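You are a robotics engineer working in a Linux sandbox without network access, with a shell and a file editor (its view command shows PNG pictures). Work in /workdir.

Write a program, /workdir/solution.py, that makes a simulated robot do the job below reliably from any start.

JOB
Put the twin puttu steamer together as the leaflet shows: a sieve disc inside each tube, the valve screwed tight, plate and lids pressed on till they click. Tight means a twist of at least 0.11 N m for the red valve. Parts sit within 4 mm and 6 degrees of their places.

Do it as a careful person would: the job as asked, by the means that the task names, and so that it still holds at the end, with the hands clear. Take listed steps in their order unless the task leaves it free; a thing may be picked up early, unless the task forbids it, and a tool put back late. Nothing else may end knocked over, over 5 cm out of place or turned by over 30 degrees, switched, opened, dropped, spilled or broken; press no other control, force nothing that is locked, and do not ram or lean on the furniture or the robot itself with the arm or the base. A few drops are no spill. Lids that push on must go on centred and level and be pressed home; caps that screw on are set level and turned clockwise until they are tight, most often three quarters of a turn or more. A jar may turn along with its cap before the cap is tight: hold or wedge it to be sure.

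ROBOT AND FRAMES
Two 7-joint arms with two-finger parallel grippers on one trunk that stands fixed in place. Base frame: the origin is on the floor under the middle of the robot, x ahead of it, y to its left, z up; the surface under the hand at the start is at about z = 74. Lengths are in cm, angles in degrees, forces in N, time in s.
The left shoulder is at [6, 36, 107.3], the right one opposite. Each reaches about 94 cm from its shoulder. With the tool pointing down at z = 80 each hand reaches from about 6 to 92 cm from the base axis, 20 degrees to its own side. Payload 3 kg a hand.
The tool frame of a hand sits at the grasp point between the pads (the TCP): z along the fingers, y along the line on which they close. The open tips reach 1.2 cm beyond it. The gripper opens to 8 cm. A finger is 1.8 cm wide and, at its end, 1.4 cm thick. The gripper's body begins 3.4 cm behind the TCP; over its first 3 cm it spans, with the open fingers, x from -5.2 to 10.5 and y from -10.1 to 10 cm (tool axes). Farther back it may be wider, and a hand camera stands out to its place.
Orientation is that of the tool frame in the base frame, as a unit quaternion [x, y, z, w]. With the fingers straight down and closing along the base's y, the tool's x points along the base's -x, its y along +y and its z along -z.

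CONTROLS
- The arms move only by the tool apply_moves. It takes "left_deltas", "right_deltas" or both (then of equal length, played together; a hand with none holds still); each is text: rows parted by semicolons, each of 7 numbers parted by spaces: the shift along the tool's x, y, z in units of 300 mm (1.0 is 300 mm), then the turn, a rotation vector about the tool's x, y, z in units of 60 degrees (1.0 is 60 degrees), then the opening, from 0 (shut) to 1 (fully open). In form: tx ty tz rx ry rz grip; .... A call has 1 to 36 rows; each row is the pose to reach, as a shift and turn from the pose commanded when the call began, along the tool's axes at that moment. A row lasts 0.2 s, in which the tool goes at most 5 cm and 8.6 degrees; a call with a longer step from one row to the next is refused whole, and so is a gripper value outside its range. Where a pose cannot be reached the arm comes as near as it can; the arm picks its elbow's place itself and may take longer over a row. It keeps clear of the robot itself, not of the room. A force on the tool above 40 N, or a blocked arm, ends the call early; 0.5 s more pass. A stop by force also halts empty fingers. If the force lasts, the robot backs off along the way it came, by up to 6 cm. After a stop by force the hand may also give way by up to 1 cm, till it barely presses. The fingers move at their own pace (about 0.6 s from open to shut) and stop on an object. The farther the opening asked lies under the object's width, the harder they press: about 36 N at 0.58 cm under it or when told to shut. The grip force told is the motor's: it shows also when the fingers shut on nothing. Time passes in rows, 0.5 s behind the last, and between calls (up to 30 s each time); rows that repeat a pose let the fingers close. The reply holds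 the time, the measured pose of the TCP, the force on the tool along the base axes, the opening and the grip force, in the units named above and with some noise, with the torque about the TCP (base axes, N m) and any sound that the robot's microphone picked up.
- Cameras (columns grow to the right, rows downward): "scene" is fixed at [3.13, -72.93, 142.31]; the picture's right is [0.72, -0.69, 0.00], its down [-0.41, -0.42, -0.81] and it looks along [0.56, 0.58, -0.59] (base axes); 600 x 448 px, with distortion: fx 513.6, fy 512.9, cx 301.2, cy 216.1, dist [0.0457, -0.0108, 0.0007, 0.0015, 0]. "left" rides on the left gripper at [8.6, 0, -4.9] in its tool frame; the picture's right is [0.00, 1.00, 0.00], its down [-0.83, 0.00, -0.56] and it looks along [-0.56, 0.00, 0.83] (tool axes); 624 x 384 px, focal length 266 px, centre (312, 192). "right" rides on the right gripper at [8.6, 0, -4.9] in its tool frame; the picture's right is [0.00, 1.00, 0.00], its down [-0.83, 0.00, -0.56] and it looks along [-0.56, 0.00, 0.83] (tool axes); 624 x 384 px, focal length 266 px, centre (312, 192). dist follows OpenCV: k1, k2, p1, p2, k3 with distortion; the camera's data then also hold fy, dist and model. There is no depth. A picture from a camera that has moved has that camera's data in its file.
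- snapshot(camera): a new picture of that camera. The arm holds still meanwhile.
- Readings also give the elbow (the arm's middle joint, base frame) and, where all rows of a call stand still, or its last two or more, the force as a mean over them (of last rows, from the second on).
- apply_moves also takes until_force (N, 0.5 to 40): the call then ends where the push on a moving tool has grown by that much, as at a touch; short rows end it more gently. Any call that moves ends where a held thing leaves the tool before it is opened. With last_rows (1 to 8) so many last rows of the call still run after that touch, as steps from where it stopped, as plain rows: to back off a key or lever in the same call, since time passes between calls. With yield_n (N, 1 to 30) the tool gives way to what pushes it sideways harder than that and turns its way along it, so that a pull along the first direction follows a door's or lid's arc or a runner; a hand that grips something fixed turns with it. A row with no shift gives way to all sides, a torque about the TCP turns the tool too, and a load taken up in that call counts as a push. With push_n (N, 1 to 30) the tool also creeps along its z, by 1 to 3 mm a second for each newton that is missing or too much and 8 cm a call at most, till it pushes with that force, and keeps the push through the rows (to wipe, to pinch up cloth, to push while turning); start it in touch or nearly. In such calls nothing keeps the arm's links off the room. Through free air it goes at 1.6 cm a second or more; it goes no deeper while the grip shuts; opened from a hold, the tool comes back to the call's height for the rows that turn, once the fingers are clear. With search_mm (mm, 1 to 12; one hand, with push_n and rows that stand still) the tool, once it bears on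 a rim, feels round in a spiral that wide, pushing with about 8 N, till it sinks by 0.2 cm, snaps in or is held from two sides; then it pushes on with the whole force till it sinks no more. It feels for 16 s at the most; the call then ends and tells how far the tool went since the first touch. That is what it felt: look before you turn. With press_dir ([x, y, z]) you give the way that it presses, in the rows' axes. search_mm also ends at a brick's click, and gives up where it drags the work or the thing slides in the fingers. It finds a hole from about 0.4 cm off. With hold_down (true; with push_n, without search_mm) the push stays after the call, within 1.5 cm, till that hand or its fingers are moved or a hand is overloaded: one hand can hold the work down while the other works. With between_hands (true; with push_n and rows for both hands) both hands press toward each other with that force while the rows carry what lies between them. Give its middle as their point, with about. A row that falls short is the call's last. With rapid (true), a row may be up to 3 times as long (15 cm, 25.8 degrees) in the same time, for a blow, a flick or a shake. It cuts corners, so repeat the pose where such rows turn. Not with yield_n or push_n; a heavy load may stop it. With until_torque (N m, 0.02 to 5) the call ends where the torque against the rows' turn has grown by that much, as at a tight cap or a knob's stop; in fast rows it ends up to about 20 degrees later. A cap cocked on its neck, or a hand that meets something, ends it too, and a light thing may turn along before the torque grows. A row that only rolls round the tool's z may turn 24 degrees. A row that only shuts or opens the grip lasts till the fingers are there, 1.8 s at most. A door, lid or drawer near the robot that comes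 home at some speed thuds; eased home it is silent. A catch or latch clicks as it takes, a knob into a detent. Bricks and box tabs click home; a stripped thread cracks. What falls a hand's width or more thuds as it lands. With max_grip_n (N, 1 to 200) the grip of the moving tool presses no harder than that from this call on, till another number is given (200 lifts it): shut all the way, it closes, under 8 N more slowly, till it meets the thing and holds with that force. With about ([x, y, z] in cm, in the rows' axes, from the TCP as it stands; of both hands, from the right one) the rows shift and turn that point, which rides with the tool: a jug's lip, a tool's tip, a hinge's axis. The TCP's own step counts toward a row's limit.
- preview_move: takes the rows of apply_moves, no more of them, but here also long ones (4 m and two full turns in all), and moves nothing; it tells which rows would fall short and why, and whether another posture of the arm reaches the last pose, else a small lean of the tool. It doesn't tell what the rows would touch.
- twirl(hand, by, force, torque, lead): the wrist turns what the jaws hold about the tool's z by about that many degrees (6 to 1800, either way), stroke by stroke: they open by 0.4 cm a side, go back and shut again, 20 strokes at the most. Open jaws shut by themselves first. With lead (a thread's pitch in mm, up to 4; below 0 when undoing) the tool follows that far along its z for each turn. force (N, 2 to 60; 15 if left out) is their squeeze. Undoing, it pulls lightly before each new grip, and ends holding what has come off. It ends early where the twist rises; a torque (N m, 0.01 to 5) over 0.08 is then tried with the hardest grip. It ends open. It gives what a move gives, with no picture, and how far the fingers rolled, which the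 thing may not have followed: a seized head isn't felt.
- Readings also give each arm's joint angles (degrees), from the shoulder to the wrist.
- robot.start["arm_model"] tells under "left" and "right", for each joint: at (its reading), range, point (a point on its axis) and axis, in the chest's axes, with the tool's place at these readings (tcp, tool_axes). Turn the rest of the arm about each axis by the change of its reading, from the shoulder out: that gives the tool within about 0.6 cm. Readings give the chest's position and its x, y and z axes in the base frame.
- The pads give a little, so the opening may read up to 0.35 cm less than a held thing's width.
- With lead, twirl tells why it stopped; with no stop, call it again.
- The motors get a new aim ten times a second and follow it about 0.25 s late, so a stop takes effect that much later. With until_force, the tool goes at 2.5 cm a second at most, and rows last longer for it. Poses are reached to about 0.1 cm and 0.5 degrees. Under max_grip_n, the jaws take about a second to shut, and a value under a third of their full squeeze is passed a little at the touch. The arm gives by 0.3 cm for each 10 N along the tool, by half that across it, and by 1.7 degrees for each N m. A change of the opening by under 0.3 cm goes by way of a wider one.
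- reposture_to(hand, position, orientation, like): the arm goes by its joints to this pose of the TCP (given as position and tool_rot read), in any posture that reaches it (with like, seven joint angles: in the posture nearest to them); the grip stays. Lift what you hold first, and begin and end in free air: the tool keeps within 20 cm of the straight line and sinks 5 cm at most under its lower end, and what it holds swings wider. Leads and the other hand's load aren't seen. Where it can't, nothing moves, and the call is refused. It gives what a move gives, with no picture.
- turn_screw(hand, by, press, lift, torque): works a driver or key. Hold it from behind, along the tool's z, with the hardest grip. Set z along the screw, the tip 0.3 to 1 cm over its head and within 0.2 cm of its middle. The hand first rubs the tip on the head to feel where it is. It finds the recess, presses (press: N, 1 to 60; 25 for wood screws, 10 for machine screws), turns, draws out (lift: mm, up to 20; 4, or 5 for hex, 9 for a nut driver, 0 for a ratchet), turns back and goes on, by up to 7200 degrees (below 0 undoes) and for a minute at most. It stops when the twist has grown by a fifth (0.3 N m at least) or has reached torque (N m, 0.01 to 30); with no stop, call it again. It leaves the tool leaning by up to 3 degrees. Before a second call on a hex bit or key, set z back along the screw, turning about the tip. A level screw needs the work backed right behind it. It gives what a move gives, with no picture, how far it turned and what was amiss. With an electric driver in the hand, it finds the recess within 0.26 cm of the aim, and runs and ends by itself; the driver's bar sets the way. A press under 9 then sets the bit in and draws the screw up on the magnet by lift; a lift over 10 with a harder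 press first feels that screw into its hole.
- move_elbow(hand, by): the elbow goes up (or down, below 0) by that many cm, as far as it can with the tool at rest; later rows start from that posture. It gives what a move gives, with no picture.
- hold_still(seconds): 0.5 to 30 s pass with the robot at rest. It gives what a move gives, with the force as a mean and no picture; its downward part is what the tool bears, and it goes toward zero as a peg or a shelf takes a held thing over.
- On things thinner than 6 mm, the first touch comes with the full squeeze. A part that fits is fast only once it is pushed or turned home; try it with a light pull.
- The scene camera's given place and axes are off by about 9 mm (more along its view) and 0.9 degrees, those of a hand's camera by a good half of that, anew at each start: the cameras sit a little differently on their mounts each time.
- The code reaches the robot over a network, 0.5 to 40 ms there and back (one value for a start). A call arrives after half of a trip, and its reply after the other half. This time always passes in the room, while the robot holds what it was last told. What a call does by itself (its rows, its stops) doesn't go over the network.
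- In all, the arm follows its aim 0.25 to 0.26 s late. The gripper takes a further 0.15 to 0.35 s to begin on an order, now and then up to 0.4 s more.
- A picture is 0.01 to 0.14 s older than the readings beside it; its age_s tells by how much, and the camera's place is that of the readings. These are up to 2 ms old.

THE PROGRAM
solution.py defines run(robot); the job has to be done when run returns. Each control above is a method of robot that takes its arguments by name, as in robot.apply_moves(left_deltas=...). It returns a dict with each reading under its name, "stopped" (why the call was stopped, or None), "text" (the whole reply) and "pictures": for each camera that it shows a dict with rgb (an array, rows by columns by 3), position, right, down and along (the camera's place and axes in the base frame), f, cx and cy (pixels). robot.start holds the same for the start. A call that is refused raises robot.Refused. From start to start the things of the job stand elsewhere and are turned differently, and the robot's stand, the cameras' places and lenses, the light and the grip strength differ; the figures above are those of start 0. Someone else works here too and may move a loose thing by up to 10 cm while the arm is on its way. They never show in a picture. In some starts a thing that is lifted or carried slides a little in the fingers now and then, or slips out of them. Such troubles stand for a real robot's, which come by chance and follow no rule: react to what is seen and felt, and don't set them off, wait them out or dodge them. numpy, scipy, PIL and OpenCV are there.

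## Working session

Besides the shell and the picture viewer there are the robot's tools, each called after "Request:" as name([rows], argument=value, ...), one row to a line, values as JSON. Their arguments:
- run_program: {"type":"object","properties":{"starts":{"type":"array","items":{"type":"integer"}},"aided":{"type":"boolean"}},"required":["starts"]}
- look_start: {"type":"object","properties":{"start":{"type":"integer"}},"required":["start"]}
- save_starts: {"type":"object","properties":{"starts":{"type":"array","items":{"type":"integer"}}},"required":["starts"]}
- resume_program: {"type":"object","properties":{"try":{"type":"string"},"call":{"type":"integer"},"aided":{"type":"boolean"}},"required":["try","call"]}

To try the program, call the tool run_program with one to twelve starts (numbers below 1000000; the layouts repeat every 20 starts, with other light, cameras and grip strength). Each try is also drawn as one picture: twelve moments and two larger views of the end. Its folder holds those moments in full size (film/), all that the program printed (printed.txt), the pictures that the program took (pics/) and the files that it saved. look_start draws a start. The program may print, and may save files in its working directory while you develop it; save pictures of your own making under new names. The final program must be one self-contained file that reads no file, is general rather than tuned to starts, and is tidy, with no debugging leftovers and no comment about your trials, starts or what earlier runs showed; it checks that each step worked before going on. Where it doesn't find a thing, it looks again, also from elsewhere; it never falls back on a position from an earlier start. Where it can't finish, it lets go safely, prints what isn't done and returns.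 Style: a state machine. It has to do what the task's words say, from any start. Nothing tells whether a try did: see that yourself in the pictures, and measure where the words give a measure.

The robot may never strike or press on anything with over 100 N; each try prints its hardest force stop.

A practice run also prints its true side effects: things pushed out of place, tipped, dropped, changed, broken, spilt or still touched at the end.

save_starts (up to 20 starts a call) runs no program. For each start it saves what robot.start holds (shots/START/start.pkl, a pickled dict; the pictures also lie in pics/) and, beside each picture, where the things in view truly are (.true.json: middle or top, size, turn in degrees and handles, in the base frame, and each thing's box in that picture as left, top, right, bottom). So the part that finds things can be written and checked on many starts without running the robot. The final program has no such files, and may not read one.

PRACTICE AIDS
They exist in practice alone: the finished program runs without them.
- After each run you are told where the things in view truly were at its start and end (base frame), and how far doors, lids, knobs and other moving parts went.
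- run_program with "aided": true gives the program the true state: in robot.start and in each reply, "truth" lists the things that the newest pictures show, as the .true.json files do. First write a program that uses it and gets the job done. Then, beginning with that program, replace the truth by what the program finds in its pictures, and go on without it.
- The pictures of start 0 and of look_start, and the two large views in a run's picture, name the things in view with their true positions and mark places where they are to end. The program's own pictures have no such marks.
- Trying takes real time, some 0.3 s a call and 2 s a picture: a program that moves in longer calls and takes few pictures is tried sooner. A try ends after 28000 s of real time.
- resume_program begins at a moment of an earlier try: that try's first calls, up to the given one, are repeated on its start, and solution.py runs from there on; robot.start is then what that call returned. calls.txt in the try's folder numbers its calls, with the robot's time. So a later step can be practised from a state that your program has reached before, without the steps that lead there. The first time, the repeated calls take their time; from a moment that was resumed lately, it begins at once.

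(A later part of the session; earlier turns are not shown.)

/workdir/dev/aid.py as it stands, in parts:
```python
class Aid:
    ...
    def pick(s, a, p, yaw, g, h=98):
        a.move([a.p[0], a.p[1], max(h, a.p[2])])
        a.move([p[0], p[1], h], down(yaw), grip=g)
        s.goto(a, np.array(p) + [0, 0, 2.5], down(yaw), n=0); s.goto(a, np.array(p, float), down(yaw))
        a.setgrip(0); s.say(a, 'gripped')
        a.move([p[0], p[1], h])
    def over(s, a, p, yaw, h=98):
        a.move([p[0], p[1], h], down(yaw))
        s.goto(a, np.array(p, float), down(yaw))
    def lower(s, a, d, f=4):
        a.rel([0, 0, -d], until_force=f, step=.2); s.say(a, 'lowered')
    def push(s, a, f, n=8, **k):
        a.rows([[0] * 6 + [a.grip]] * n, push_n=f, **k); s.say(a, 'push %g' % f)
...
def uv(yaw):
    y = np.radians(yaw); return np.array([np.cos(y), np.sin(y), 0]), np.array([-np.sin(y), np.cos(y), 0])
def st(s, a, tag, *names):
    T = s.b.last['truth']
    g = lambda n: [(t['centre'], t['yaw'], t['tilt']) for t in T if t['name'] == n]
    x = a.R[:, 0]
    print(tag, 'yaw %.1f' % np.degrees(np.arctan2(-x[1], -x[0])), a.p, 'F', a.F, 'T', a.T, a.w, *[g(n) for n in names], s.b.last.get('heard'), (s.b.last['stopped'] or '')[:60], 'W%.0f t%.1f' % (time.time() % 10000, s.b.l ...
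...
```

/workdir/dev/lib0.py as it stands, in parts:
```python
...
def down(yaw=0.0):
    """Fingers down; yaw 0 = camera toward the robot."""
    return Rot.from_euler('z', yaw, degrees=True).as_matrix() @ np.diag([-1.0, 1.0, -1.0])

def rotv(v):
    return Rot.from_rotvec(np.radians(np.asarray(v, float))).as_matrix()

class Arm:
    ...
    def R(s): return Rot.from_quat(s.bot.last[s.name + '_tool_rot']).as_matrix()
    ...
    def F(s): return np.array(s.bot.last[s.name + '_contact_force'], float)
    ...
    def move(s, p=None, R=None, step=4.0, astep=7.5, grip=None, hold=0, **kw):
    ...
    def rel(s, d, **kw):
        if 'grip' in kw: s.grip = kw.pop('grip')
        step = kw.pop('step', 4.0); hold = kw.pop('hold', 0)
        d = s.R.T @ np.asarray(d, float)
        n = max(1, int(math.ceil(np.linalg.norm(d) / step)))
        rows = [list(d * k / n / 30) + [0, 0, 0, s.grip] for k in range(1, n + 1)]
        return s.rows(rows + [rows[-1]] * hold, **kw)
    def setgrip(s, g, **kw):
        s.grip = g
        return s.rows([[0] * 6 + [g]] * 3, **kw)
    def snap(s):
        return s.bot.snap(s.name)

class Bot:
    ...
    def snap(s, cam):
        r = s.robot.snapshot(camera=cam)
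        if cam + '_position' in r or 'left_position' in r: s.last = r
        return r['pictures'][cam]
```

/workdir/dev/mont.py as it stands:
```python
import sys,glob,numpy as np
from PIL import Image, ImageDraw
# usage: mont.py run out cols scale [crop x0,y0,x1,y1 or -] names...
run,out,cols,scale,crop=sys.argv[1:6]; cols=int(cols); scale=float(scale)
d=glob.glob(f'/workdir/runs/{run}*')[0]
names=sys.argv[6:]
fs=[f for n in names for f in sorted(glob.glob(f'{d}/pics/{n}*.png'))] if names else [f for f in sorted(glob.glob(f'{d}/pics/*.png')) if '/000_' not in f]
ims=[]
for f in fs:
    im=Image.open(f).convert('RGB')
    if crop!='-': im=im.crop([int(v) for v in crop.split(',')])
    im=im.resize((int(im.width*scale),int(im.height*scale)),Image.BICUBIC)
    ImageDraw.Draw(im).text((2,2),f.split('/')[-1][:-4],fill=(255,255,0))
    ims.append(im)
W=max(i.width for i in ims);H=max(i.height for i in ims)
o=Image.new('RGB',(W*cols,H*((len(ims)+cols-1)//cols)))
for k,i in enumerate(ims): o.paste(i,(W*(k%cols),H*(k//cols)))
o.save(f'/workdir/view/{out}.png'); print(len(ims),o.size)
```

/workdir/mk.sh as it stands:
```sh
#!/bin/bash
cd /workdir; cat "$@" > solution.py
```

```bash
cd /workdir; grep -E "^(torque|step|open|holder|end)" runs/012*/printed.txt | cut -c1-200; tail -1 runs/012*/calls.txt
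```

```text
torque yaw -58.3 [57.27 -9.42 86.11] F [-0.2 -0.4 -0.2] T [-0.01 -0.01 -0.08] 2.52 [([57.3, -9.4, 85.5], 174.0, 0)] [([58.1, -3.7, 78.7], 171.0, 0)] None stopped in row 18 (left hand): the torque grew
step yaw -60.5 [57.26 -9.42 86.11] F [ 0.2 -0.2  0.3] T [-0.02  0.02  0.11] 2.52 [([57.3, -9.4, 85.5], 172.0, 0)] [([58.1, -3.7, 78.7], 171.0, 0)] None  W7144 t172.8
step yaw -62.8 [57.26 -9.42 86.11] F [ 0.5 -0.5 -0.3] T [ 0.03 -0.01  0.08] 2.52 [([57.3, -9.4, 85.5], 169.0, 0)] [([58.1, -3.7, 78.7], 171.0, 0)] None  W7149 t174.3
step yaw -65.3 [57.26 -9.42 86.1 ] F [0.9 0.  0. ] T [0.02 0.01 0.07] 2.52 [([57.3, -9.4, 85.5], 167.0, 0)] [([58.1, -3.7, 78.7], 171.0, 0)] None  W7155 t175.8
step yaw -67.6 [57.26 -9.42 86.1 ] F [-0.2 -0.4  0.7] T [0.   0.   0.13] 2.52 [([57.3, -9.4, 85.5], 165.0, 0)] [([58.1, -3.7, 78.7], 171.0, 0)] None  W7161 t177.4
step yaw -70.3 [57.26 -9.42 86.1 ] F [-2.9 -1.6  0.9] T [-0.02 -0.02  0.16] 2.52 [([57.3, -9.4, 85.5], 162.0, 0)] [([58.2, -3.7, 78.7], 171.0, 0)] None  W7167 t178.9
step yaw -72.8 [57.27 -9.42 86.1 ] F [-1.6 -1.8 -0.5] T [-0.02  0.03  0.14] 2.52 [([57.3, -9.4, 85.5], 160.0, 0)] [([58.2, -3.7, 78.7], 171.0, 0)] None  W7172 t180.4
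step yaw -75.0 [57.27 -9.43 86.1 ] F [-1.1 -1.  -0.4] T [-0.02  0.03  0.23] 2.52 [([57.3, -9.4, 85.5], 158.0, 0)] [([58.2, -3.7, 78.7], 171.0, 0)] None  W7177 t181.9
step yaw -77.5 [57.26 -9.44 86.1 ] F [-0.1 -0.7  0.4] T [ 0.   -0.06  0.17] 2.53 [([57.3, -9.4, 85.5], 158.0, 0)] [([58.2, -3.7, 78.7], 171.0, 0)] None  W7186 t184.2
step yaw -80.3 [57.25 -9.52 86.12] F [-0.6  1.3 -0.1] T [ 0.02  0.03 -0.01] 2.51 [([57.3, -9.6, 85.5], 158.0, 0)] [([58.2, -3.9, 78.8], 171.0, 0)] None  W7195 t186.5
step yaw -82.6 [57.21 -9.52 86.17] F [ 0.  -0.1 -1.7] T [-0.02 -0.05  0.11] 2.44 [([57.2, -9.5, 85.5], 158.0, 0)] [([58.2, -3.9, 78.8], 170.0, 0)] None  W7201 t188.0
step yaw -85.3 [57.23 -9.56 86.21] F [ 0.4 -0.1 -0.6] T [-0.02 -0.06 -0.01] 2.42 [([57.2, -9.5, 85.6], 158.0, 0)] [([58.2, -3.8, 78.8], 171.0, 0)] None  W7209 t189.6
step yaw -87.7 [57.23 -9.55 86.18] F [-0.9  0.  -0.2] T [ 0.02 -0.01  0.01] 2.35 [([57.2, -9.6, 85.5], 158.0, 0)] [([58.2, -3.9, 78.8], 171.0, 0)] None  W7216 t191.1
step yaw -89.7 [57.2  -9.58 86.16] F [-1.8 -2.4 -0.1] T [ 0.01 -0.03  0.47] 2.35 [([57.2, -9.6, 85.5], 157.0, 0)] [([58.1, -3.9, 78.8], 170.0, 0)] None  W7223 t192.6
step yaw -91.8 [57.14 -9.58 86.18] F [-2.7 -1.1  0. ] T [-0.01  0.    0.61] 2.35 [([57.1, -9.6, 85.5], 156.0, 0)] [([58.2, -3.9, 78.8], 170.0, 0)] None  W7231 t194.1
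step yaw -94.3 [57.09 -9.58 86.18] F [-3.8 -2.8  0.1] T [-0.02 -0.04  0.65] 2.36 [([57.1, -9.6, 85.5], 156.0, 0)] [([58.2, -3.9, 78.8], 170.0, 0)] None  W7238 t195.7
step yaw -96.9 [57.08 -9.53 86.14] F [-4.7 -2.6  0.4] T [0.01 0.05 0.56] 2.45 [([57.1, -9.5, 85.5], 155.0, 0)] [([58.2, -3.9, 78.8], 170.0, 0)] None  W7245 t197.2
step yaw -99.4 [57.1  -9.51 86.13] F [-5.2 -0.7  0.2] T [0.01 0.   0.56] 2.44 [([57.1, -9.6, 85.5], 155.0, 0)] [([58.2, -3.9, 78.8], 170.0, 0)] None  W7252 t198.7
step yaw -101.9 [57.11 -9.56 86.13] F [-5.4 -1.6  0.3] T [-0.01 -0.09  0.55] 2.48 [([57.1, -9.6, 85.5], 155.0, 0)] [([58.2, -3.9, 78.8], 170.0, 0)] None  W7260 t200.2
step yaw -104.4 [57.09 -9.49 86.14] F [-3.8 -2.5  0.1] T [0.01 0.02 0.51] 2.5 [([57.1, -9.6, 85.5], 155.0, 0)] [([58.2, -3.9, 78.8], 170.0, 0)] None  W7268 t201.8
step yaw -107.2 [57.15 -9.53 86.17] F [-5.8 -1.3 -0.2] T [ 0.   -0.03  0.44] 2.53 [([57.1, -9.6, 85.5], 155.0, 0)] [([58.3, -3.9, 78.8], 170.0, 0)] None  W7275 t203.3
step yaw -110.0 [57.16 -9.51 86.15] F [-5.6 -0.7  0. ] T [0.06 0.03 0.48] 2.55 [([57.1, -9.6, 85.5], 155.0, 0)] [([58.3, -3.9, 78.8], 170.0, 0)] None  W7283 t204.8
step yaw -112.3 [57.15 -9.55 86.16] F [-5.3 -1.8  0.2] T [0.   0.02 0.42] 2.57 [([57.1, -9.6, 85.5], 155.0, 0)] [([58.3, -3.9, 78.8], 170.0, 0)] None  W7291 t206.3
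open yaw -113.0 [57.08 -9.56 86.  ] F [ 0.1 -0.1  0.7] T [ 0.01 -0.02  0.01] 3.65 [([57.0, -9.6, 85.5], 155.0, 0)] [([58.2, -3.9, 78.7], 170.0, 0)] None  W7303 t209.4
holder     t=209.4 W=7303 right [47.11 -2.03 80.03] F [ 0.3 -0.8  1.2] T [-0.16 -0.1  -0.08] w 4.81  [] {}
end yaw -113.0 [57.12 -9.26 95.96] F [ 0.3  0.7 -0.4] T [-0.03  0.05  0.03] 3.65 [([57.0, -9.5, 85.5], 155.0, 0)] [([58.2, -3.9, 78.7], 170.0, 0)] None  W7316 t218.7
155 270.4 s apply_moves
```

```bash
cd /workdir; cat > dev/e10.py <<'EOF'
def run(robot):
    s = Aid(robot); L, R = s.L, s.R
    u, v = uv(-11); P = np.array([58.2, -3.87, 0])
    S = lambda t, n: st(s, R, t, n, 'socket plate')
    for n, xy in enumerate([(50.4, -22.9), (67.4, -49.0)]):
        C = P + u * 3.85 * (1 - 2 * n)
        s.pick(R, [xy[0], xy[1], 85.8], -11, 1, h=102)
        s.over(R, C + [0, 0, 101], -11, h=112 if n else 102); R.snap(); S('over', 'puttu tube')
        s.lower(R, 6, 5); S('low', 'puttu tube')
        s.push(R, 8, n=4); S('push', 'puttu tube')
        R.setgrip(.9); R.move(R.p + [0, 0, 10]); R.snap(); S('free', 'puttu tube')
    for n, xy in enumerate([(49.6, -35.8), (52.7, -51.5)]):
        t = sorted(s.b.last['truth'], key=lambda t: (t['name'] != 'puttu tube', -t['centre'][0]))[n]
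        C = np.array(t['centre']) * [1, 1, 0]
        s.pick(R, [xy[0], xy[1], 76.7], -11, .6, h=105)
        s.over(R, C + [0, 0, 101.5], -11, h=105); R.snap(); S('over', 'tube lid')
        s.lower(R, 3, 4); S('low', 'tube lid')
        for f in (7, 11, 16, 22):
            s.push(R, f, n=6); S('push', 'tube lid')
            if s.b.last.get('heard'): break
        R.rel([0, 0, R.F[2] * 0.035 + .6], hold=3, step=.25); st(s, R, ' PULL', 'tube lid', 'puttu tube')
        R.rel([0, 0, -1], until_force=5, step=.25); S('back', 'tube lid')
        R.setgrip(.5); R.move(R.p + [0, 0, 8]); R.snap(); S('free', 'tube lid')
    R.move([45, -25, 110]); R.snap()
    print(s.b.last['truth'])
EOF
./mk.sh dev/lib0.py dev/aid.py dev/e10.py
```

```text
(no output)
```

Request:
resume_program(try="012_start0", call=155, aided=true)

```text
start 0: the program ran to its end; ended at 390 s after 83 calls; force stops 0; side effects: none; picture: runs/013_start0/film.png
truly, at the start (base frame, cm): puttu pot middle [57.9, -3.6, 78.7], turned 176.0 degrees; orange gasket middle [69.8, -27.9, 74.8], turned -90.0 degrees; sieve disc middle [71.7, 38.9, 75.8], turned -94.0 degrees; puttu tube middle [50.4, -22.9, 80.7], turned -106.0 degrees; sieve disc middle [57.6, 38.2, 75.8], turned 147.0 degrees; puttu tube middle [67.6, -48.1, 80.7], turned -107.0 degrees; socket plate middle [61.4, 20.7, 75.8], turned -63.0 degrees; red valve middle [39.7, 10.1, 75.3], turned 168.0 degrees; tube lid middle [49.6, -35.8, 75.5], turned 179.0 degrees; tube lid middle [52.7, -51.5, 75.5], turned 128.0 degrees; leaflet middle [87.0, -6.3, 87.3], turned -90.0 degrees
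truly, at the end (base frame, cm): puttu pot middle [58.2, -3.8, 78.7], turned 171.0 degrees; orange gasket middle [58.1, -3.9, 83.0], turned -94.0 degrees; sieve disc middle [53.2, -3.3, 86.7], turned -92.0 degrees; puttu tube middle [61.8, -4.6, 90.9], turned -112.0 degrees; puttu tube middle [72.6, -48.4, 76.8], turned -126.0 degrees; socket plate middle [58.2, -3.8, 84.4], turned -12.0 degrees; red valve middle [57.0, -9.5, 85.5], turned 155.0 degrees; tube lid middle [50.8, -41.2, 75.5], turned -180.0 degrees; tube lid middle [61.8, -4.6, 98.3], turned 127.0 degrees
0.12 -0.02] 1.96 [([50.8, -41.2, 75.5], -180.0, 0), ([61.9, -4.7, 98.3], 128.0, 0)] [([58.2, -3.8, 84.4], -11.0, 0)] None  W7918 t380.1
push 16    t=381.9 W=7923 right [61.86 -4.65 99.46] F [-0.8  1.4 14.6] T [-0.14  0.07  0.03] w 1.96  ['heard: pop'] {'heard': 'pop'}
push yaw -10.9 [61.86 -4.65 99.46] F [-0.8  1.4 14.6] T [-0.14  0.07  0.03] 1.96 [([50.8, -41.2, 75.5], -180.0, 0), ([61.9, -4.7, 98.3], 128.0, 0)] [([58.2, -3.8, 84.4], -12.0, 0)] pop  W7923 t381.9
 PULL yaw -11.0 [61.73 -4.69 99.8 ] F [ 0.1  0.  -1.2] T [ 0.03 -0.05  0.03] 1.96 [([50.8, -41.2, 75.5], -180.0, 0), ([61.8, -4.7, 98.6], 128.0, 0)] [([61.8, -4.7, 91.2], -112.0, 0), ([72.6, -48.4, 76.8], -126.0, 90)] None  W7929 t384.0
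back yaw -11.0 [61.72 -4.7  99.5 ] F [0.4 0.6 0. ] T [ 0.01 -0.04  0.01] 1.96 [([50.8, -41.2, 75.5], -180.0, 0), ([61.8, -4.7, 98.3], 128.0, 0)] [([58.2, -3.8, 84.4], -12.0, 0)] snap stopped in row 4 (right hand): the force on the tool changed W7933 t385.2
free yaw -10.9 [ 61.59  -4.51 107.43] F [ 0.3 -0.8  0.4] T [-0.04  0.   -0.01] 3.99 [([50.8, -41.2, 75.5], -180.0, 0), ([61.8, -4.6, 98.3], 127.0, 0)] [([58.2, -3.8, 84.4], -12.0, 0)] None  W7937 t387.7
[{'name': 'puttu pot', 'centre': [58.2, -3.8, 78.7], 'size': [24.4, 18.0, 9.5], 'yaw': 171.0, 'tilt': 0, 'foot_top_z': [74.0, 83.5]}, {'name': 'orange gasket', 'centre': [58.1, -3.9, 83.0], 'size': [16.4, 16.4, 1.5], 'yaw': -94.0, 'tilt': 0, 'foot_top_z': [82.3, 83.8]}, {'name': 'sieve disc', 'centre': [53.2, -3.3, 86.7], 'size': [4.4, 4.4, 3.6], 'yaw': -92.0, 'tilt': 31, 'foot_top_z': [83.8, 89.7]}, {'name': 'puttu tube', 'centre': [61.8, -4.6, 90.9], 'size': [5.5, 5.5, 13.5], 'yaw': -112.0, 'tilt': 0, 'foot_top_z': [84.1, 97.6]}, {'name': 'sieve disc', 'centre': [61.9, -4.7, 85.9], 'size': [4.4, 4.4, 3.6], 'yaw': 145.0, 'tilt': 0, 'foot_top_z': [84.1, 87.7]}, {'name': 'puttu tube', 'centre': [72.6, -48.4, 76.8], 'size': [5.5, 5.5, 13.5], 'yaw': -126.0, 'tilt': 90, 'foot_top_z': [73.5, 80.0]}, {'name': 'socket plate', 'centre': [58.2, -3.8, 84.4], 'size': [16.4, 16.4, 3.6], 'yaw': -12.0, 'tilt': 0, 'foot_top_z': [82.6, 86.2]}, {'name': 'red valve', 'centre': [57.0, -9.5, 85.5], 'size': [2.6, 2.6, 2.6], 'yaw': 155.0, 'tilt': 0, 'foot_top_z': [84.2, 86.8]}, {'name': 'tube lid', 'centre': [50.8, -41.2, 75.5], 'size': [6.0, 6.0, 3.1], 'yaw': -180.0, 'tilt': 0, 'foot_top_z': [74.0, 77.1]}, {'name': 'tube lid', 'centre': [61.8, -4.6, 98.3], 'size': [6.0, 6.0, 3.1], 'yaw': 127.0, 'tilt': 0, 'foot_top_z': [96.7, 99.8]}]
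```

```bash
cd /workdir; grep -v "goto err" runs/013*/printed.txt | head -24| cut -c1-250; python3 dev/mont.py 013 m 4 0.75 -
```

```text
gripped    t=277.0 W=7760 right [ 50.37 -22.88  85.73] F [-0.6  0.4  0.8] T [-0.04  0.02 -0.03] w 5.37  [] {}
over yaw -10.9 [ 61.97  -4.56 100.99] F [ 0.5  0.  -1.2] T [-0.01 -0.01  0.  ] 5.37 [([62.3, -4.6, 96.1], -112.0, 1), ([67.4, -49.0, 80.7], -107.0, 0)] [([58.2, -3.8, 84.4], -11.0, 0)] None  W7774 t283.3
lowered    t=289.5 W=7787 right [61.94 -4.68 95.93] F [ 0.5  1.5 -0.3] T [ 0.2  -0.08 -0.01] w 5.37 stopped in row 28 (right hand): the force on the tool changed by as much as was asked; the [] {}
low yaw -10.9 [61.94 -4.68 95.93] F [ 0.5  1.5 -0.3] T [ 0.2  -0.08 -0.01] 5.37 [([62.1, -4.7, 91.0], -112.0, 3), ([67.4, -49.0, 80.7], -107.0, 0)] [([58.2, -3.8, 84.4], -11.0, 0)] None stopped in row 28 (right hand): the force on the tool change W77
push 8     t=290.8 W=7791 right [61.95 -4.71 95.93] F [-1.4  2.5  6. ] T [ 0.21 -0.01  0.02] w 5.37  [] {}
push yaw -10.9 [61.95 -4.71 95.93] F [-1.4  2.5  6. ] T [ 0.21 -0.01  0.02] 5.37 [([62.1, -4.7, 91.0], -112.0, 3), ([67.4, -49.0, 80.7], -107.0, 0)] [([58.2, -3.8, 84.4], -11.0, 0)] None  W7791 t290.8
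free yaw -10.9 [ 62.06  -4.78 105.61] F [-0.8  0.5  0.1] T [-0.06 -0.05 -0.01] 7.16 [([61.9, -4.6, 90.9], -112.0, 0), ([67.4, -49.0, 80.7], -107.0, 0)] [([58.2, -3.8, 84.4], -11.0, 0)] None  W7799 t293.9
gripped    t=303.8 W=7811 right [ 67.36 -49.04  85.86] F [-0.4 -0.8 -0.5] T [-0.01 -0.02 -0.04] w 5.14  [] {}
over yaw -11.1 [ 54.39  -3.01 100.99] F [ 0.5 -0.4  0.2] T [ 0.02 -0.02  0.01] 0.0 [([61.9, -4.6, 90.9], -112.0, 0), ([72.6, -48.4, 76.8], -126.0, 90)] [([58.2, -3.8, 84.4], -11.0, 0)] None  W7823 t311.6
lowered    t=318.2 W=7829 right [54.51 -2.96 95.07] F [-0.4  0.3 -0.2] T [0.   0.03 0.03] w 0.0  [] {}
low yaw -11.1 [54.51 -2.96 95.07] F [-0.4  0.3 -0.2] T [0.   0.03 0.03] 0.0 [([61.9, -4.6, 90.9], -112.0, 0), ([72.6, -48.4, 76.8], -126.0, 90)] [([58.2, -3.8, 84.4], -11.0, 0)] None  W7829 t318.2
push 8     t=319.5 W=7830 right [54.53 -2.96 93.91] F [1.3 0.  0.1] T [-0.01 -0.01  0.01] w 0.0  [] {}
push yaw -11.1 [54.53 -2.96 93.91] F [1.3 0.  0.1] T [-0.01 -0.01  0.01] 0.0 [([61.9, -4.6, 90.9], -112.0, 0), ([72.6, -48.4, 76.8], -126.0, 90)] [([58.2, -3.8, 84.4], -11.0, 0)] None  W7830 t319.5
free yaw -11.1 [ 54.52  -2.87 103.69] F [ 0.2 -0.3 -0.2] T [ 0.02  0.   -0.01] 7.22 [([61.9, -4.6, 90.9], -112.0, 0), ([72.6, -48.4, 76.8], -126.0, 90)] [([58.2, -3.8, 84.4], -11.0, 0)] None  W7834 t322.3
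gripped    t=332.5 W=7847 right [ 49.51 -35.84  76.66] F [-0.8 -0.2 -0.3] T [-0.01  0.02 -0.01] w 0.03  [] {}
over yaw -11.1 [ 72.52 -48.41 101.57] F [ 0.7  0.1 -0.6] T [0.01 0.02 0.01] 0.03 [([50.8, -41.2, 75.5], -180.0, 0), ([52.7, -51.5, 75.5], 128.0, 0)] [([58.2, -3.8, 84.4], -11.0, 0)] None  W7855 t339.7
lowered    t=343.3 W=7859 right [ 72.73 -48.28  98.68] F [-0.2  0.6 -0.2] T [-0.01 -0.04 -0.01] w 0.03  [] {}
low yaw -11.1 [ 72.73 -48.28  98.68] F [-0.2  0.6 -0.2] T [-0.01 -0.04 -0.01] 0.03 [([50.8, -41.2, 75.5], -180.0, 0), ([52.7, -51.5, 75.5], 128.0, 0)] [([58.2, -3.8, 84.4], -11.0, 0)] None  W7859 t343.3
push 7     t=345.0 W=7861 right [ 72.72 -48.3   96.94] F [ 1.5  0.5 -0.5] T [ 0.   -0.02 -0.01] w 0.03  [] {}
push yaw -11.1 [ 72.72 -48.3   96.94] F [ 1.5  0.5 -0.5] T [ 0.   -0.02 -0.01] 0.03 [([50.8, -41.2, 75.5], -180.0, 0), ([52.7, -51.5, 75.5], 128.0, 0)] [([58.2, -3.8, 84.4], -11.0, 0)] None  W7861 t345.0
push 11    t=346.8 W=7863 right [ 72.73 -48.28  94.18] F [-0.3  0.3 -0.2] T [0.02 0.02 0.01] w 0.03  [] {}
push yaw -11.1 [ 72.73 -48.28  94.18] F [-0.3  0.3 -0.2] T [0.02 0.02 0.01] 0.03 [([50.8, -41.2, 75.5], -180.0, 0), ([52.7, -51.5, 75.5], 128.0, 0)] [([58.2, -3.8, 84.4], -11.0, 0)] None  W7863 t346.8
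push 16    t=348.5 W=7865 right [ 72.71 -48.21  90.58] F [-0.1  0.7  0.1] T [0.01 0.02 0.  ] w 0.03  [] {}
push yaw -11.1 [ 72.71 -48.21  90.58] F [-0.1  0.7  0.1] T [0.01 0.02 0.  ] 0.03 [([50.8, -41.2, 75.5], -180.0, 0), ([52.7, -51.5, 75.5], 128.0, 0)] [([58.2, -3.8, 84.4], -11.0, 0)] None  W7865 t348.5
9 (1872, 864)
```

View /workdir/view/m.png

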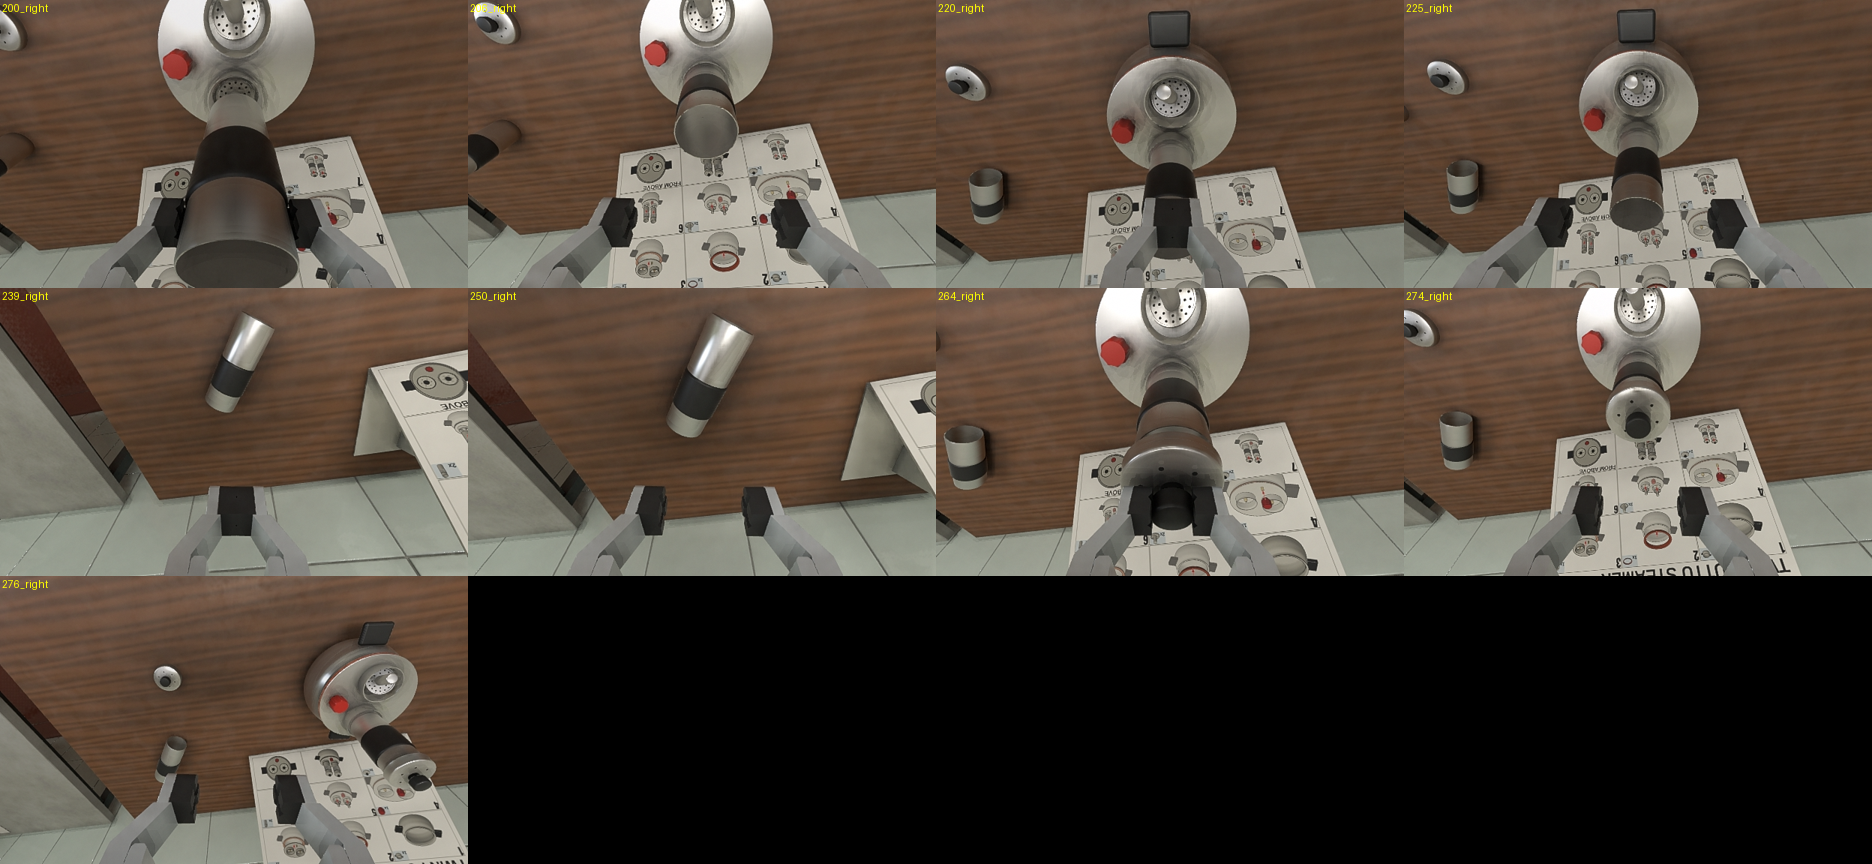

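```bash
cd /workdir; grep -v "goto err" runs/013*/printed.txt | grep -v "^push [0-9]" | sed -n '18,34p' | cut -c1-270; sed -n 165,185p runs/013*/calls.txt | tr '\n' ';'; python3 dev/mont.py 013 m 3 3 212,40,412,240 200 204 220; cat runs/013*/pics/204_right.json
```

```text
push yaw -11.1 [ 72.73 -48.28  94.18] F [-0.3  0.3 -0.2] T [0.02 0.02 0.01] 0.03 [([50.8, -41.2, 75.5], -180.0, 0), ([52.7, -51.5, 75.5], 128.0, 0)] [([58.2, -3.8, 84.4], -11.0, 0)] None  W7863 t346.8
push yaw -11.1 [ 72.71 -48.21  90.58] F [-0.1  0.7  0.1] T [0.01 0.02 0.  ] 0.03 [([50.8, -41.2, 75.5], -180.0, 0), ([52.7, -51.5, 75.5], 128.0, 0)] [([58.2, -3.8, 84.4], -11.0, 0)] None  W7865 t348.5
push yaw -11.1 [ 72.75 -48.29  86.99] F [-0.7  0.3 -0.2] T [ 0.03 -0.02  0.01] 0.03 [([50.8, -41.2, 75.5], -180.0, 0), ([52.7, -51.5, 75.5], 128.0, 0)] [([58.2, -3.8, 84.4], -11.0, 0)] None  W7867 t350.2
 PULL yaw -11.1 [ 72.64 -48.33  87.55] F [0.4 0.3 0.4] T [-0.01  0.    0.  ] 0.03 [([50.8, -41.2, 75.5], -180.0, 0), ([52.7, -51.5, 75.5], 128.0, 0)] [([61.9, -4.6, 90.9], -112.0, 0), ([72.6, -48.4, 76.8], -126.0, 90)] None  W7869 t351.9
back yaw -11.1 [ 72.7  -48.32  86.5 ] F [ 0.   0.3 -0.5] T [-0.01  0.03 -0.01] 0.03 [([50.8, -41.2, 75.5], -180.0, 0), ([52.7, -51.5, 75.5], 128.0, 0)] [([58.2, -3.8, 84.4], -11.0, 0)] None  W7870 t353.2
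free yaw -11.1 [ 72.72 -48.52  94.38] F [0.9 0.  0.1] T [0.02 0.02 0.02] 4.0 [([50.8, -41.2, 75.5], -180.0, 0), ([52.7, -51.5, 75.5], 128.0, 0)] [([58.2, -3.8, 84.4], -11.0, 0)] None  W7873 t355.7
gripped    t=365.6 W=7884 right [ 52.67 -51.47  76.78] F [-0.4 -0.1 -0.1] T [-0.01  0.05  0.02] w 1.96  [] {}
over yaw -11.0 [ 61.85  -4.71 101.48] F [ 0.1  0.  -1. ] T [-0.01 -0.02  0.02] 1.96 [([50.8, -41.2, 75.5], -180.0, 0), ([61.9, -4.7, 100.3], 128.0, 0)] [([58.2, -3.8, 84.4], -11.0, 0)] None  W7902 t373.6
lowered    t=376.7 W=7909 right [61.79 -4.69 99.54] F [0.5 0.3 0.7] T [ 0.08 -0.02  0.  ] w 1.96 stopped in row 12 (right hand): the force on the tool changed by as much as was asked; the ['heard: snap'] {'heard': 'snap'}
low yaw -10.9 [61.79 -4.69 99.54] F [0.5 0.3 0.7] T [ 0.08 -0.02  0.  ] 1.96 [([50.8, -41.2, 75.5], -180.0, 0), ([61.8, -4.7, 98.3], 128.0, 0)] [([58.2, -3.8, 84.4], -11.0, 0)] snap stopped in row 12 (right hand): the force on the tool change W7909 t376.7
push yaw -10.9 [61.78 -4.72 99.54] F [1.1 1.5 6.3] T [ 0.05 -0.02  0.  ] 1.96 [([50.8, -41.2, 75.5], -180.0, 0), ([61.8, -4.7, 98.3], 128.0, 0)] [([58.2, -3.8, 84.4], -11.0, 0)] None  W7913 t378.4
push yaw -10.9 [61.84 -4.69 99.53] F [ 0.1  1.5 12. ] T [-0.03  0.12 -0.02] 1.96 [([50.8, -41.2, 75.5], -180.0, 0), ([61.9, -4.7, 98.3], 128.0, 0)] [([58.2, -3.8, 84.4], -11.0, 0)] None  W7918 t380.1
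push yaw -10.9 [61.86 -4.65 99.46] F [-0.8  1.4 14.6] T [-0.14  0.07  0.03] 1.96 [([50.8, -41.2, 75.5], -180.0, 0), ([61.9, -4.7, 98.3], 128.0, 0)] [([58.2, -3.8, 84.4], -12.0, 0)] pop  W7923 t381.9
 PULL yaw -11.0 [61.73 -4.69 99.8 ] F [ 0.1  0.  -1.2] T [ 0.03 -0.05  0.03] 1.96 [([50.8, -41.2, 75.5], -180.0, 0), ([61.8, -4.7, 98.6], 128.0, 0)] [([61.8, -4.7, 91.2], -112.0, 0), ([72.6, -48.4, 76.8], -126.0, 90)] None  W7929 t384.0
back yaw -11.0 [61.72 -4.7  99.5 ] F [0.4 0.6 0. ] T [ 0.01 -0.04  0.01] 1.96 [([50.8, -41.2, 75.5], -180.0, 0), ([61.8, -4.7, 98.3], 128.0, 0)] [([58.2, -3.8, 84.4], -12.0, 0)] snap stopped in row 4 (right hand): the force on the tool changed W7933 t385.2
free yaw -10.9 [ 61.59  -4.51 107.43] F [ 0.3 -0.8  0.4] T [-0.04  0.   -0.01] 3.99 [([50.8, -41.2, 75.5], -180.0, 0), ([61.8, -4.6, 98.3], 127.0, 0)] [([58.2, -3.8, 84.4], -12.0, 0)] None  W7937 t387.7
[{'name': 'puttu pot', 'centre': [58.2, -3.8, 78.7], 'size': [24.4, 18.0, 9.5], 'yaw': 171.0, 'tilt': 0, 'foot_top_z': [74.0, 83.5]}, {'name': 'orange gasket', 'centre': [58.1, -3.9, 83.0], 'size': [16.4, 16.4, 1.5], 'yaw': -94.0, 'tilt': 0, 'foot_top_z': [82.3, 83.8]},
165 281.4 s apply_moves;166 282.3 s apply_moves;167 283.3 s apply_moves;168 283.3 s snapshot;169 289.5 s apply_moves;170 290.8 s apply_moves;171 292.8 s apply_moves;172 293.9 s apply_moves;173 293.9 s snapshot;174 294.7 s apply_moves;175 297.6 s apply_moves;176 299.3 s apply_moves;177 300.4 s apply_moves;178 301.4 s apply_moves;179 302.3 s apply_moves;180 303.8 s apply_moves;181 305.4 s apply_moves;182 307.2 s apply_moves;183 309.7 s apply_moves;184 310.7 s apply_moves;185 311.6 s apply_moves;2 (1800, 600)cat: 'runs/013*/pics/204_right.json': No such file or directory
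```

View /workdir/view/m.png

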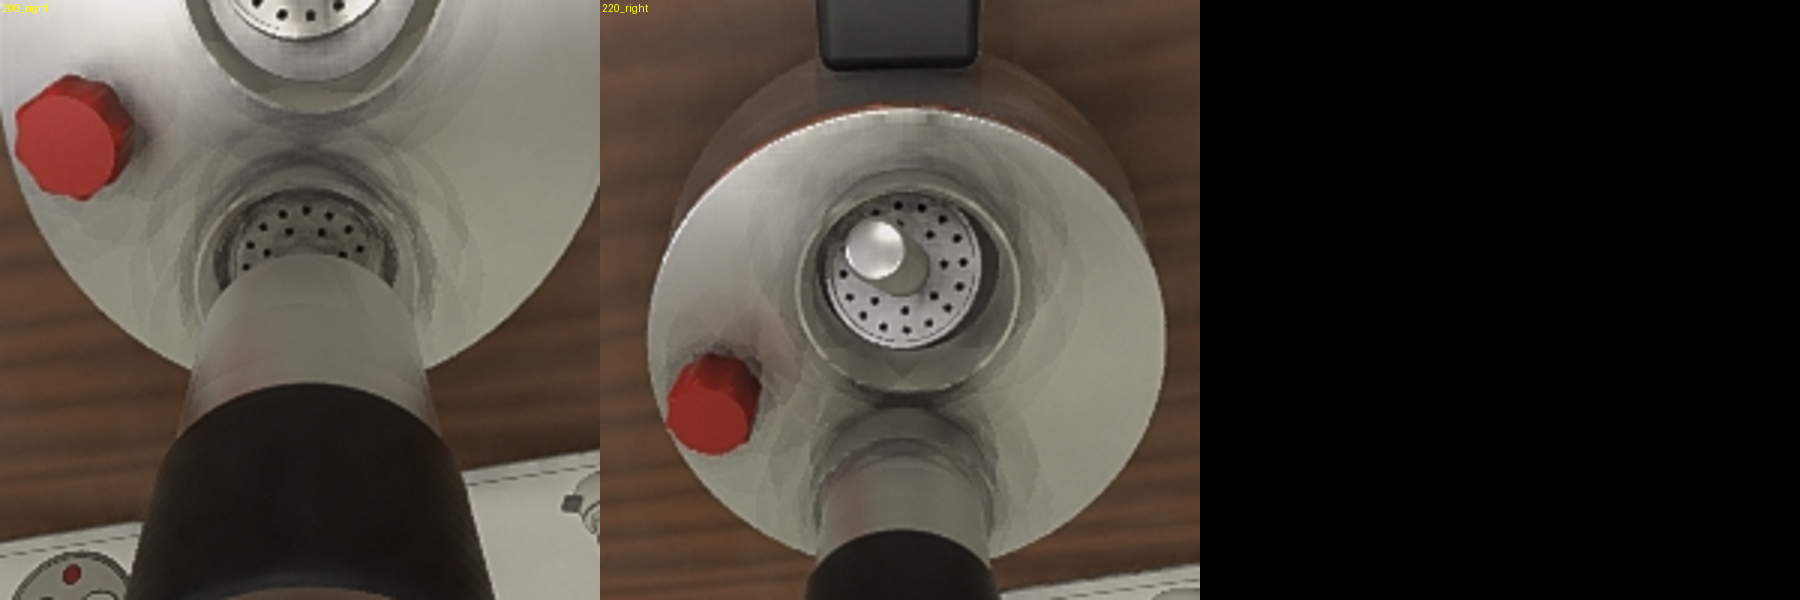

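```bash
cd /workdir; cat > dev/e11.py <<'EOF'
import json
CAM = np.array([8.6, 0, -4.9]); ALONG = np.array([-0.5619, 0, 0.8272])
def both(b, goals):
    ds = {}
    n = 1
    for a, (p, R) in goals.items():
        d = a.R.T @ (p - a.p); rv = Rot.from_matrix(a.R.T @ R).as_rotvec(degrees=True)
        ds[a] = (d, rv); n = max(n, int(np.ceil(max(np.linalg.norm(d) / 4.5, np.linalg.norm(rv) / 8))))
    kw = {}
    for a, (d, rv) in ds.items():
        rows = [list(d * k / n / 30) + list(rv * k / n / 60) + [1] for k in list(range(1, n + 1)) + [n]]
        kw[a.name + '_deltas'] = '; '.join(' '.join('%.5f' % v for v in r) for r in rows)
    b.last = b.robot.apply_moves(**kw)
def run(robot):
    b = Bot(robot); b.verbose = False; L, R = b.L, b.Rr
    log = []
    def shot(a, tag):
        pic = a.snap(); log.append(dict(tag=tag, cam=a.name, pic=pic, truth=b.last.get('truth'), p=a.p, R=a.R, q=a.q, w=a.w, elbow=b.last[a.name + '_elbow']))
        print(tag, a.name, a.p, a.q, 'W%.0f' % (time.time() % 10000), b.last['time'])
    for x, y in ((44, 40), (66, 38), (54, 18)):
        Rs = rotv([0, 20, 0]) @ down(0)
        both(b, {a: (np.array([x, s * y, 120]) - Rs @ CAM, Rs) for a, s in ((L, 1), (R, -1))})
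        shot(L, 'survey'); shot(R, 'survey')
    pot = np.array([t for t in robot.start['truth'] if t['name'] == 'puttu pot'][0]['centre']); pot[2] = 83.5
    park = lambda a: (np.array([42, 42 if a is L else -42, 108.]), down(0))
    for a, o, s in ((L, R, 1), (R, L, -1)):
        az = np.degrees(np.arctan2(pot[1] - 36 * s, pot[0] - 6))
        for i, (dy, lean, dist) in enumerate(((70 * s, 0, 25), (0, 28, 22), (-80 * s, 0, 25), (-20 * s, 0, 36))):
            Rv = rotv([0, 0, az + dy]) @ rotv([0, lean, 0]) @ down(0)
            g = {a: (pot - Rv @ (ALONG * dist + CAM), Rv)}
            if i == 0: both(b, {o: park(o)})
            both(b, g); shot(a, 'calib')
    if robot.start['left_position'][0] == 58.45:
        both(b, {R: (np.array([52, -22, 108.]), rotv([0, 0, 90]) @ rotv([0, -56, 0]) @ down(0)), L: (np.array([52, 12, 98.]), down(0))}); shot(R, 'hand')
        both(b, {L: (np.array([52, 12, 98.]), down(-90))}); shot(R, 'hand')
        both(b, {L: (np.array([52, 12, 98.]), down(80))}); shot(R, 'hand')
    pickle.dump(log, open('log.pkl', 'wb'))
EOF
./mk.sh dev/lib0.py dev/e11.py
```

```text
(no output)
```

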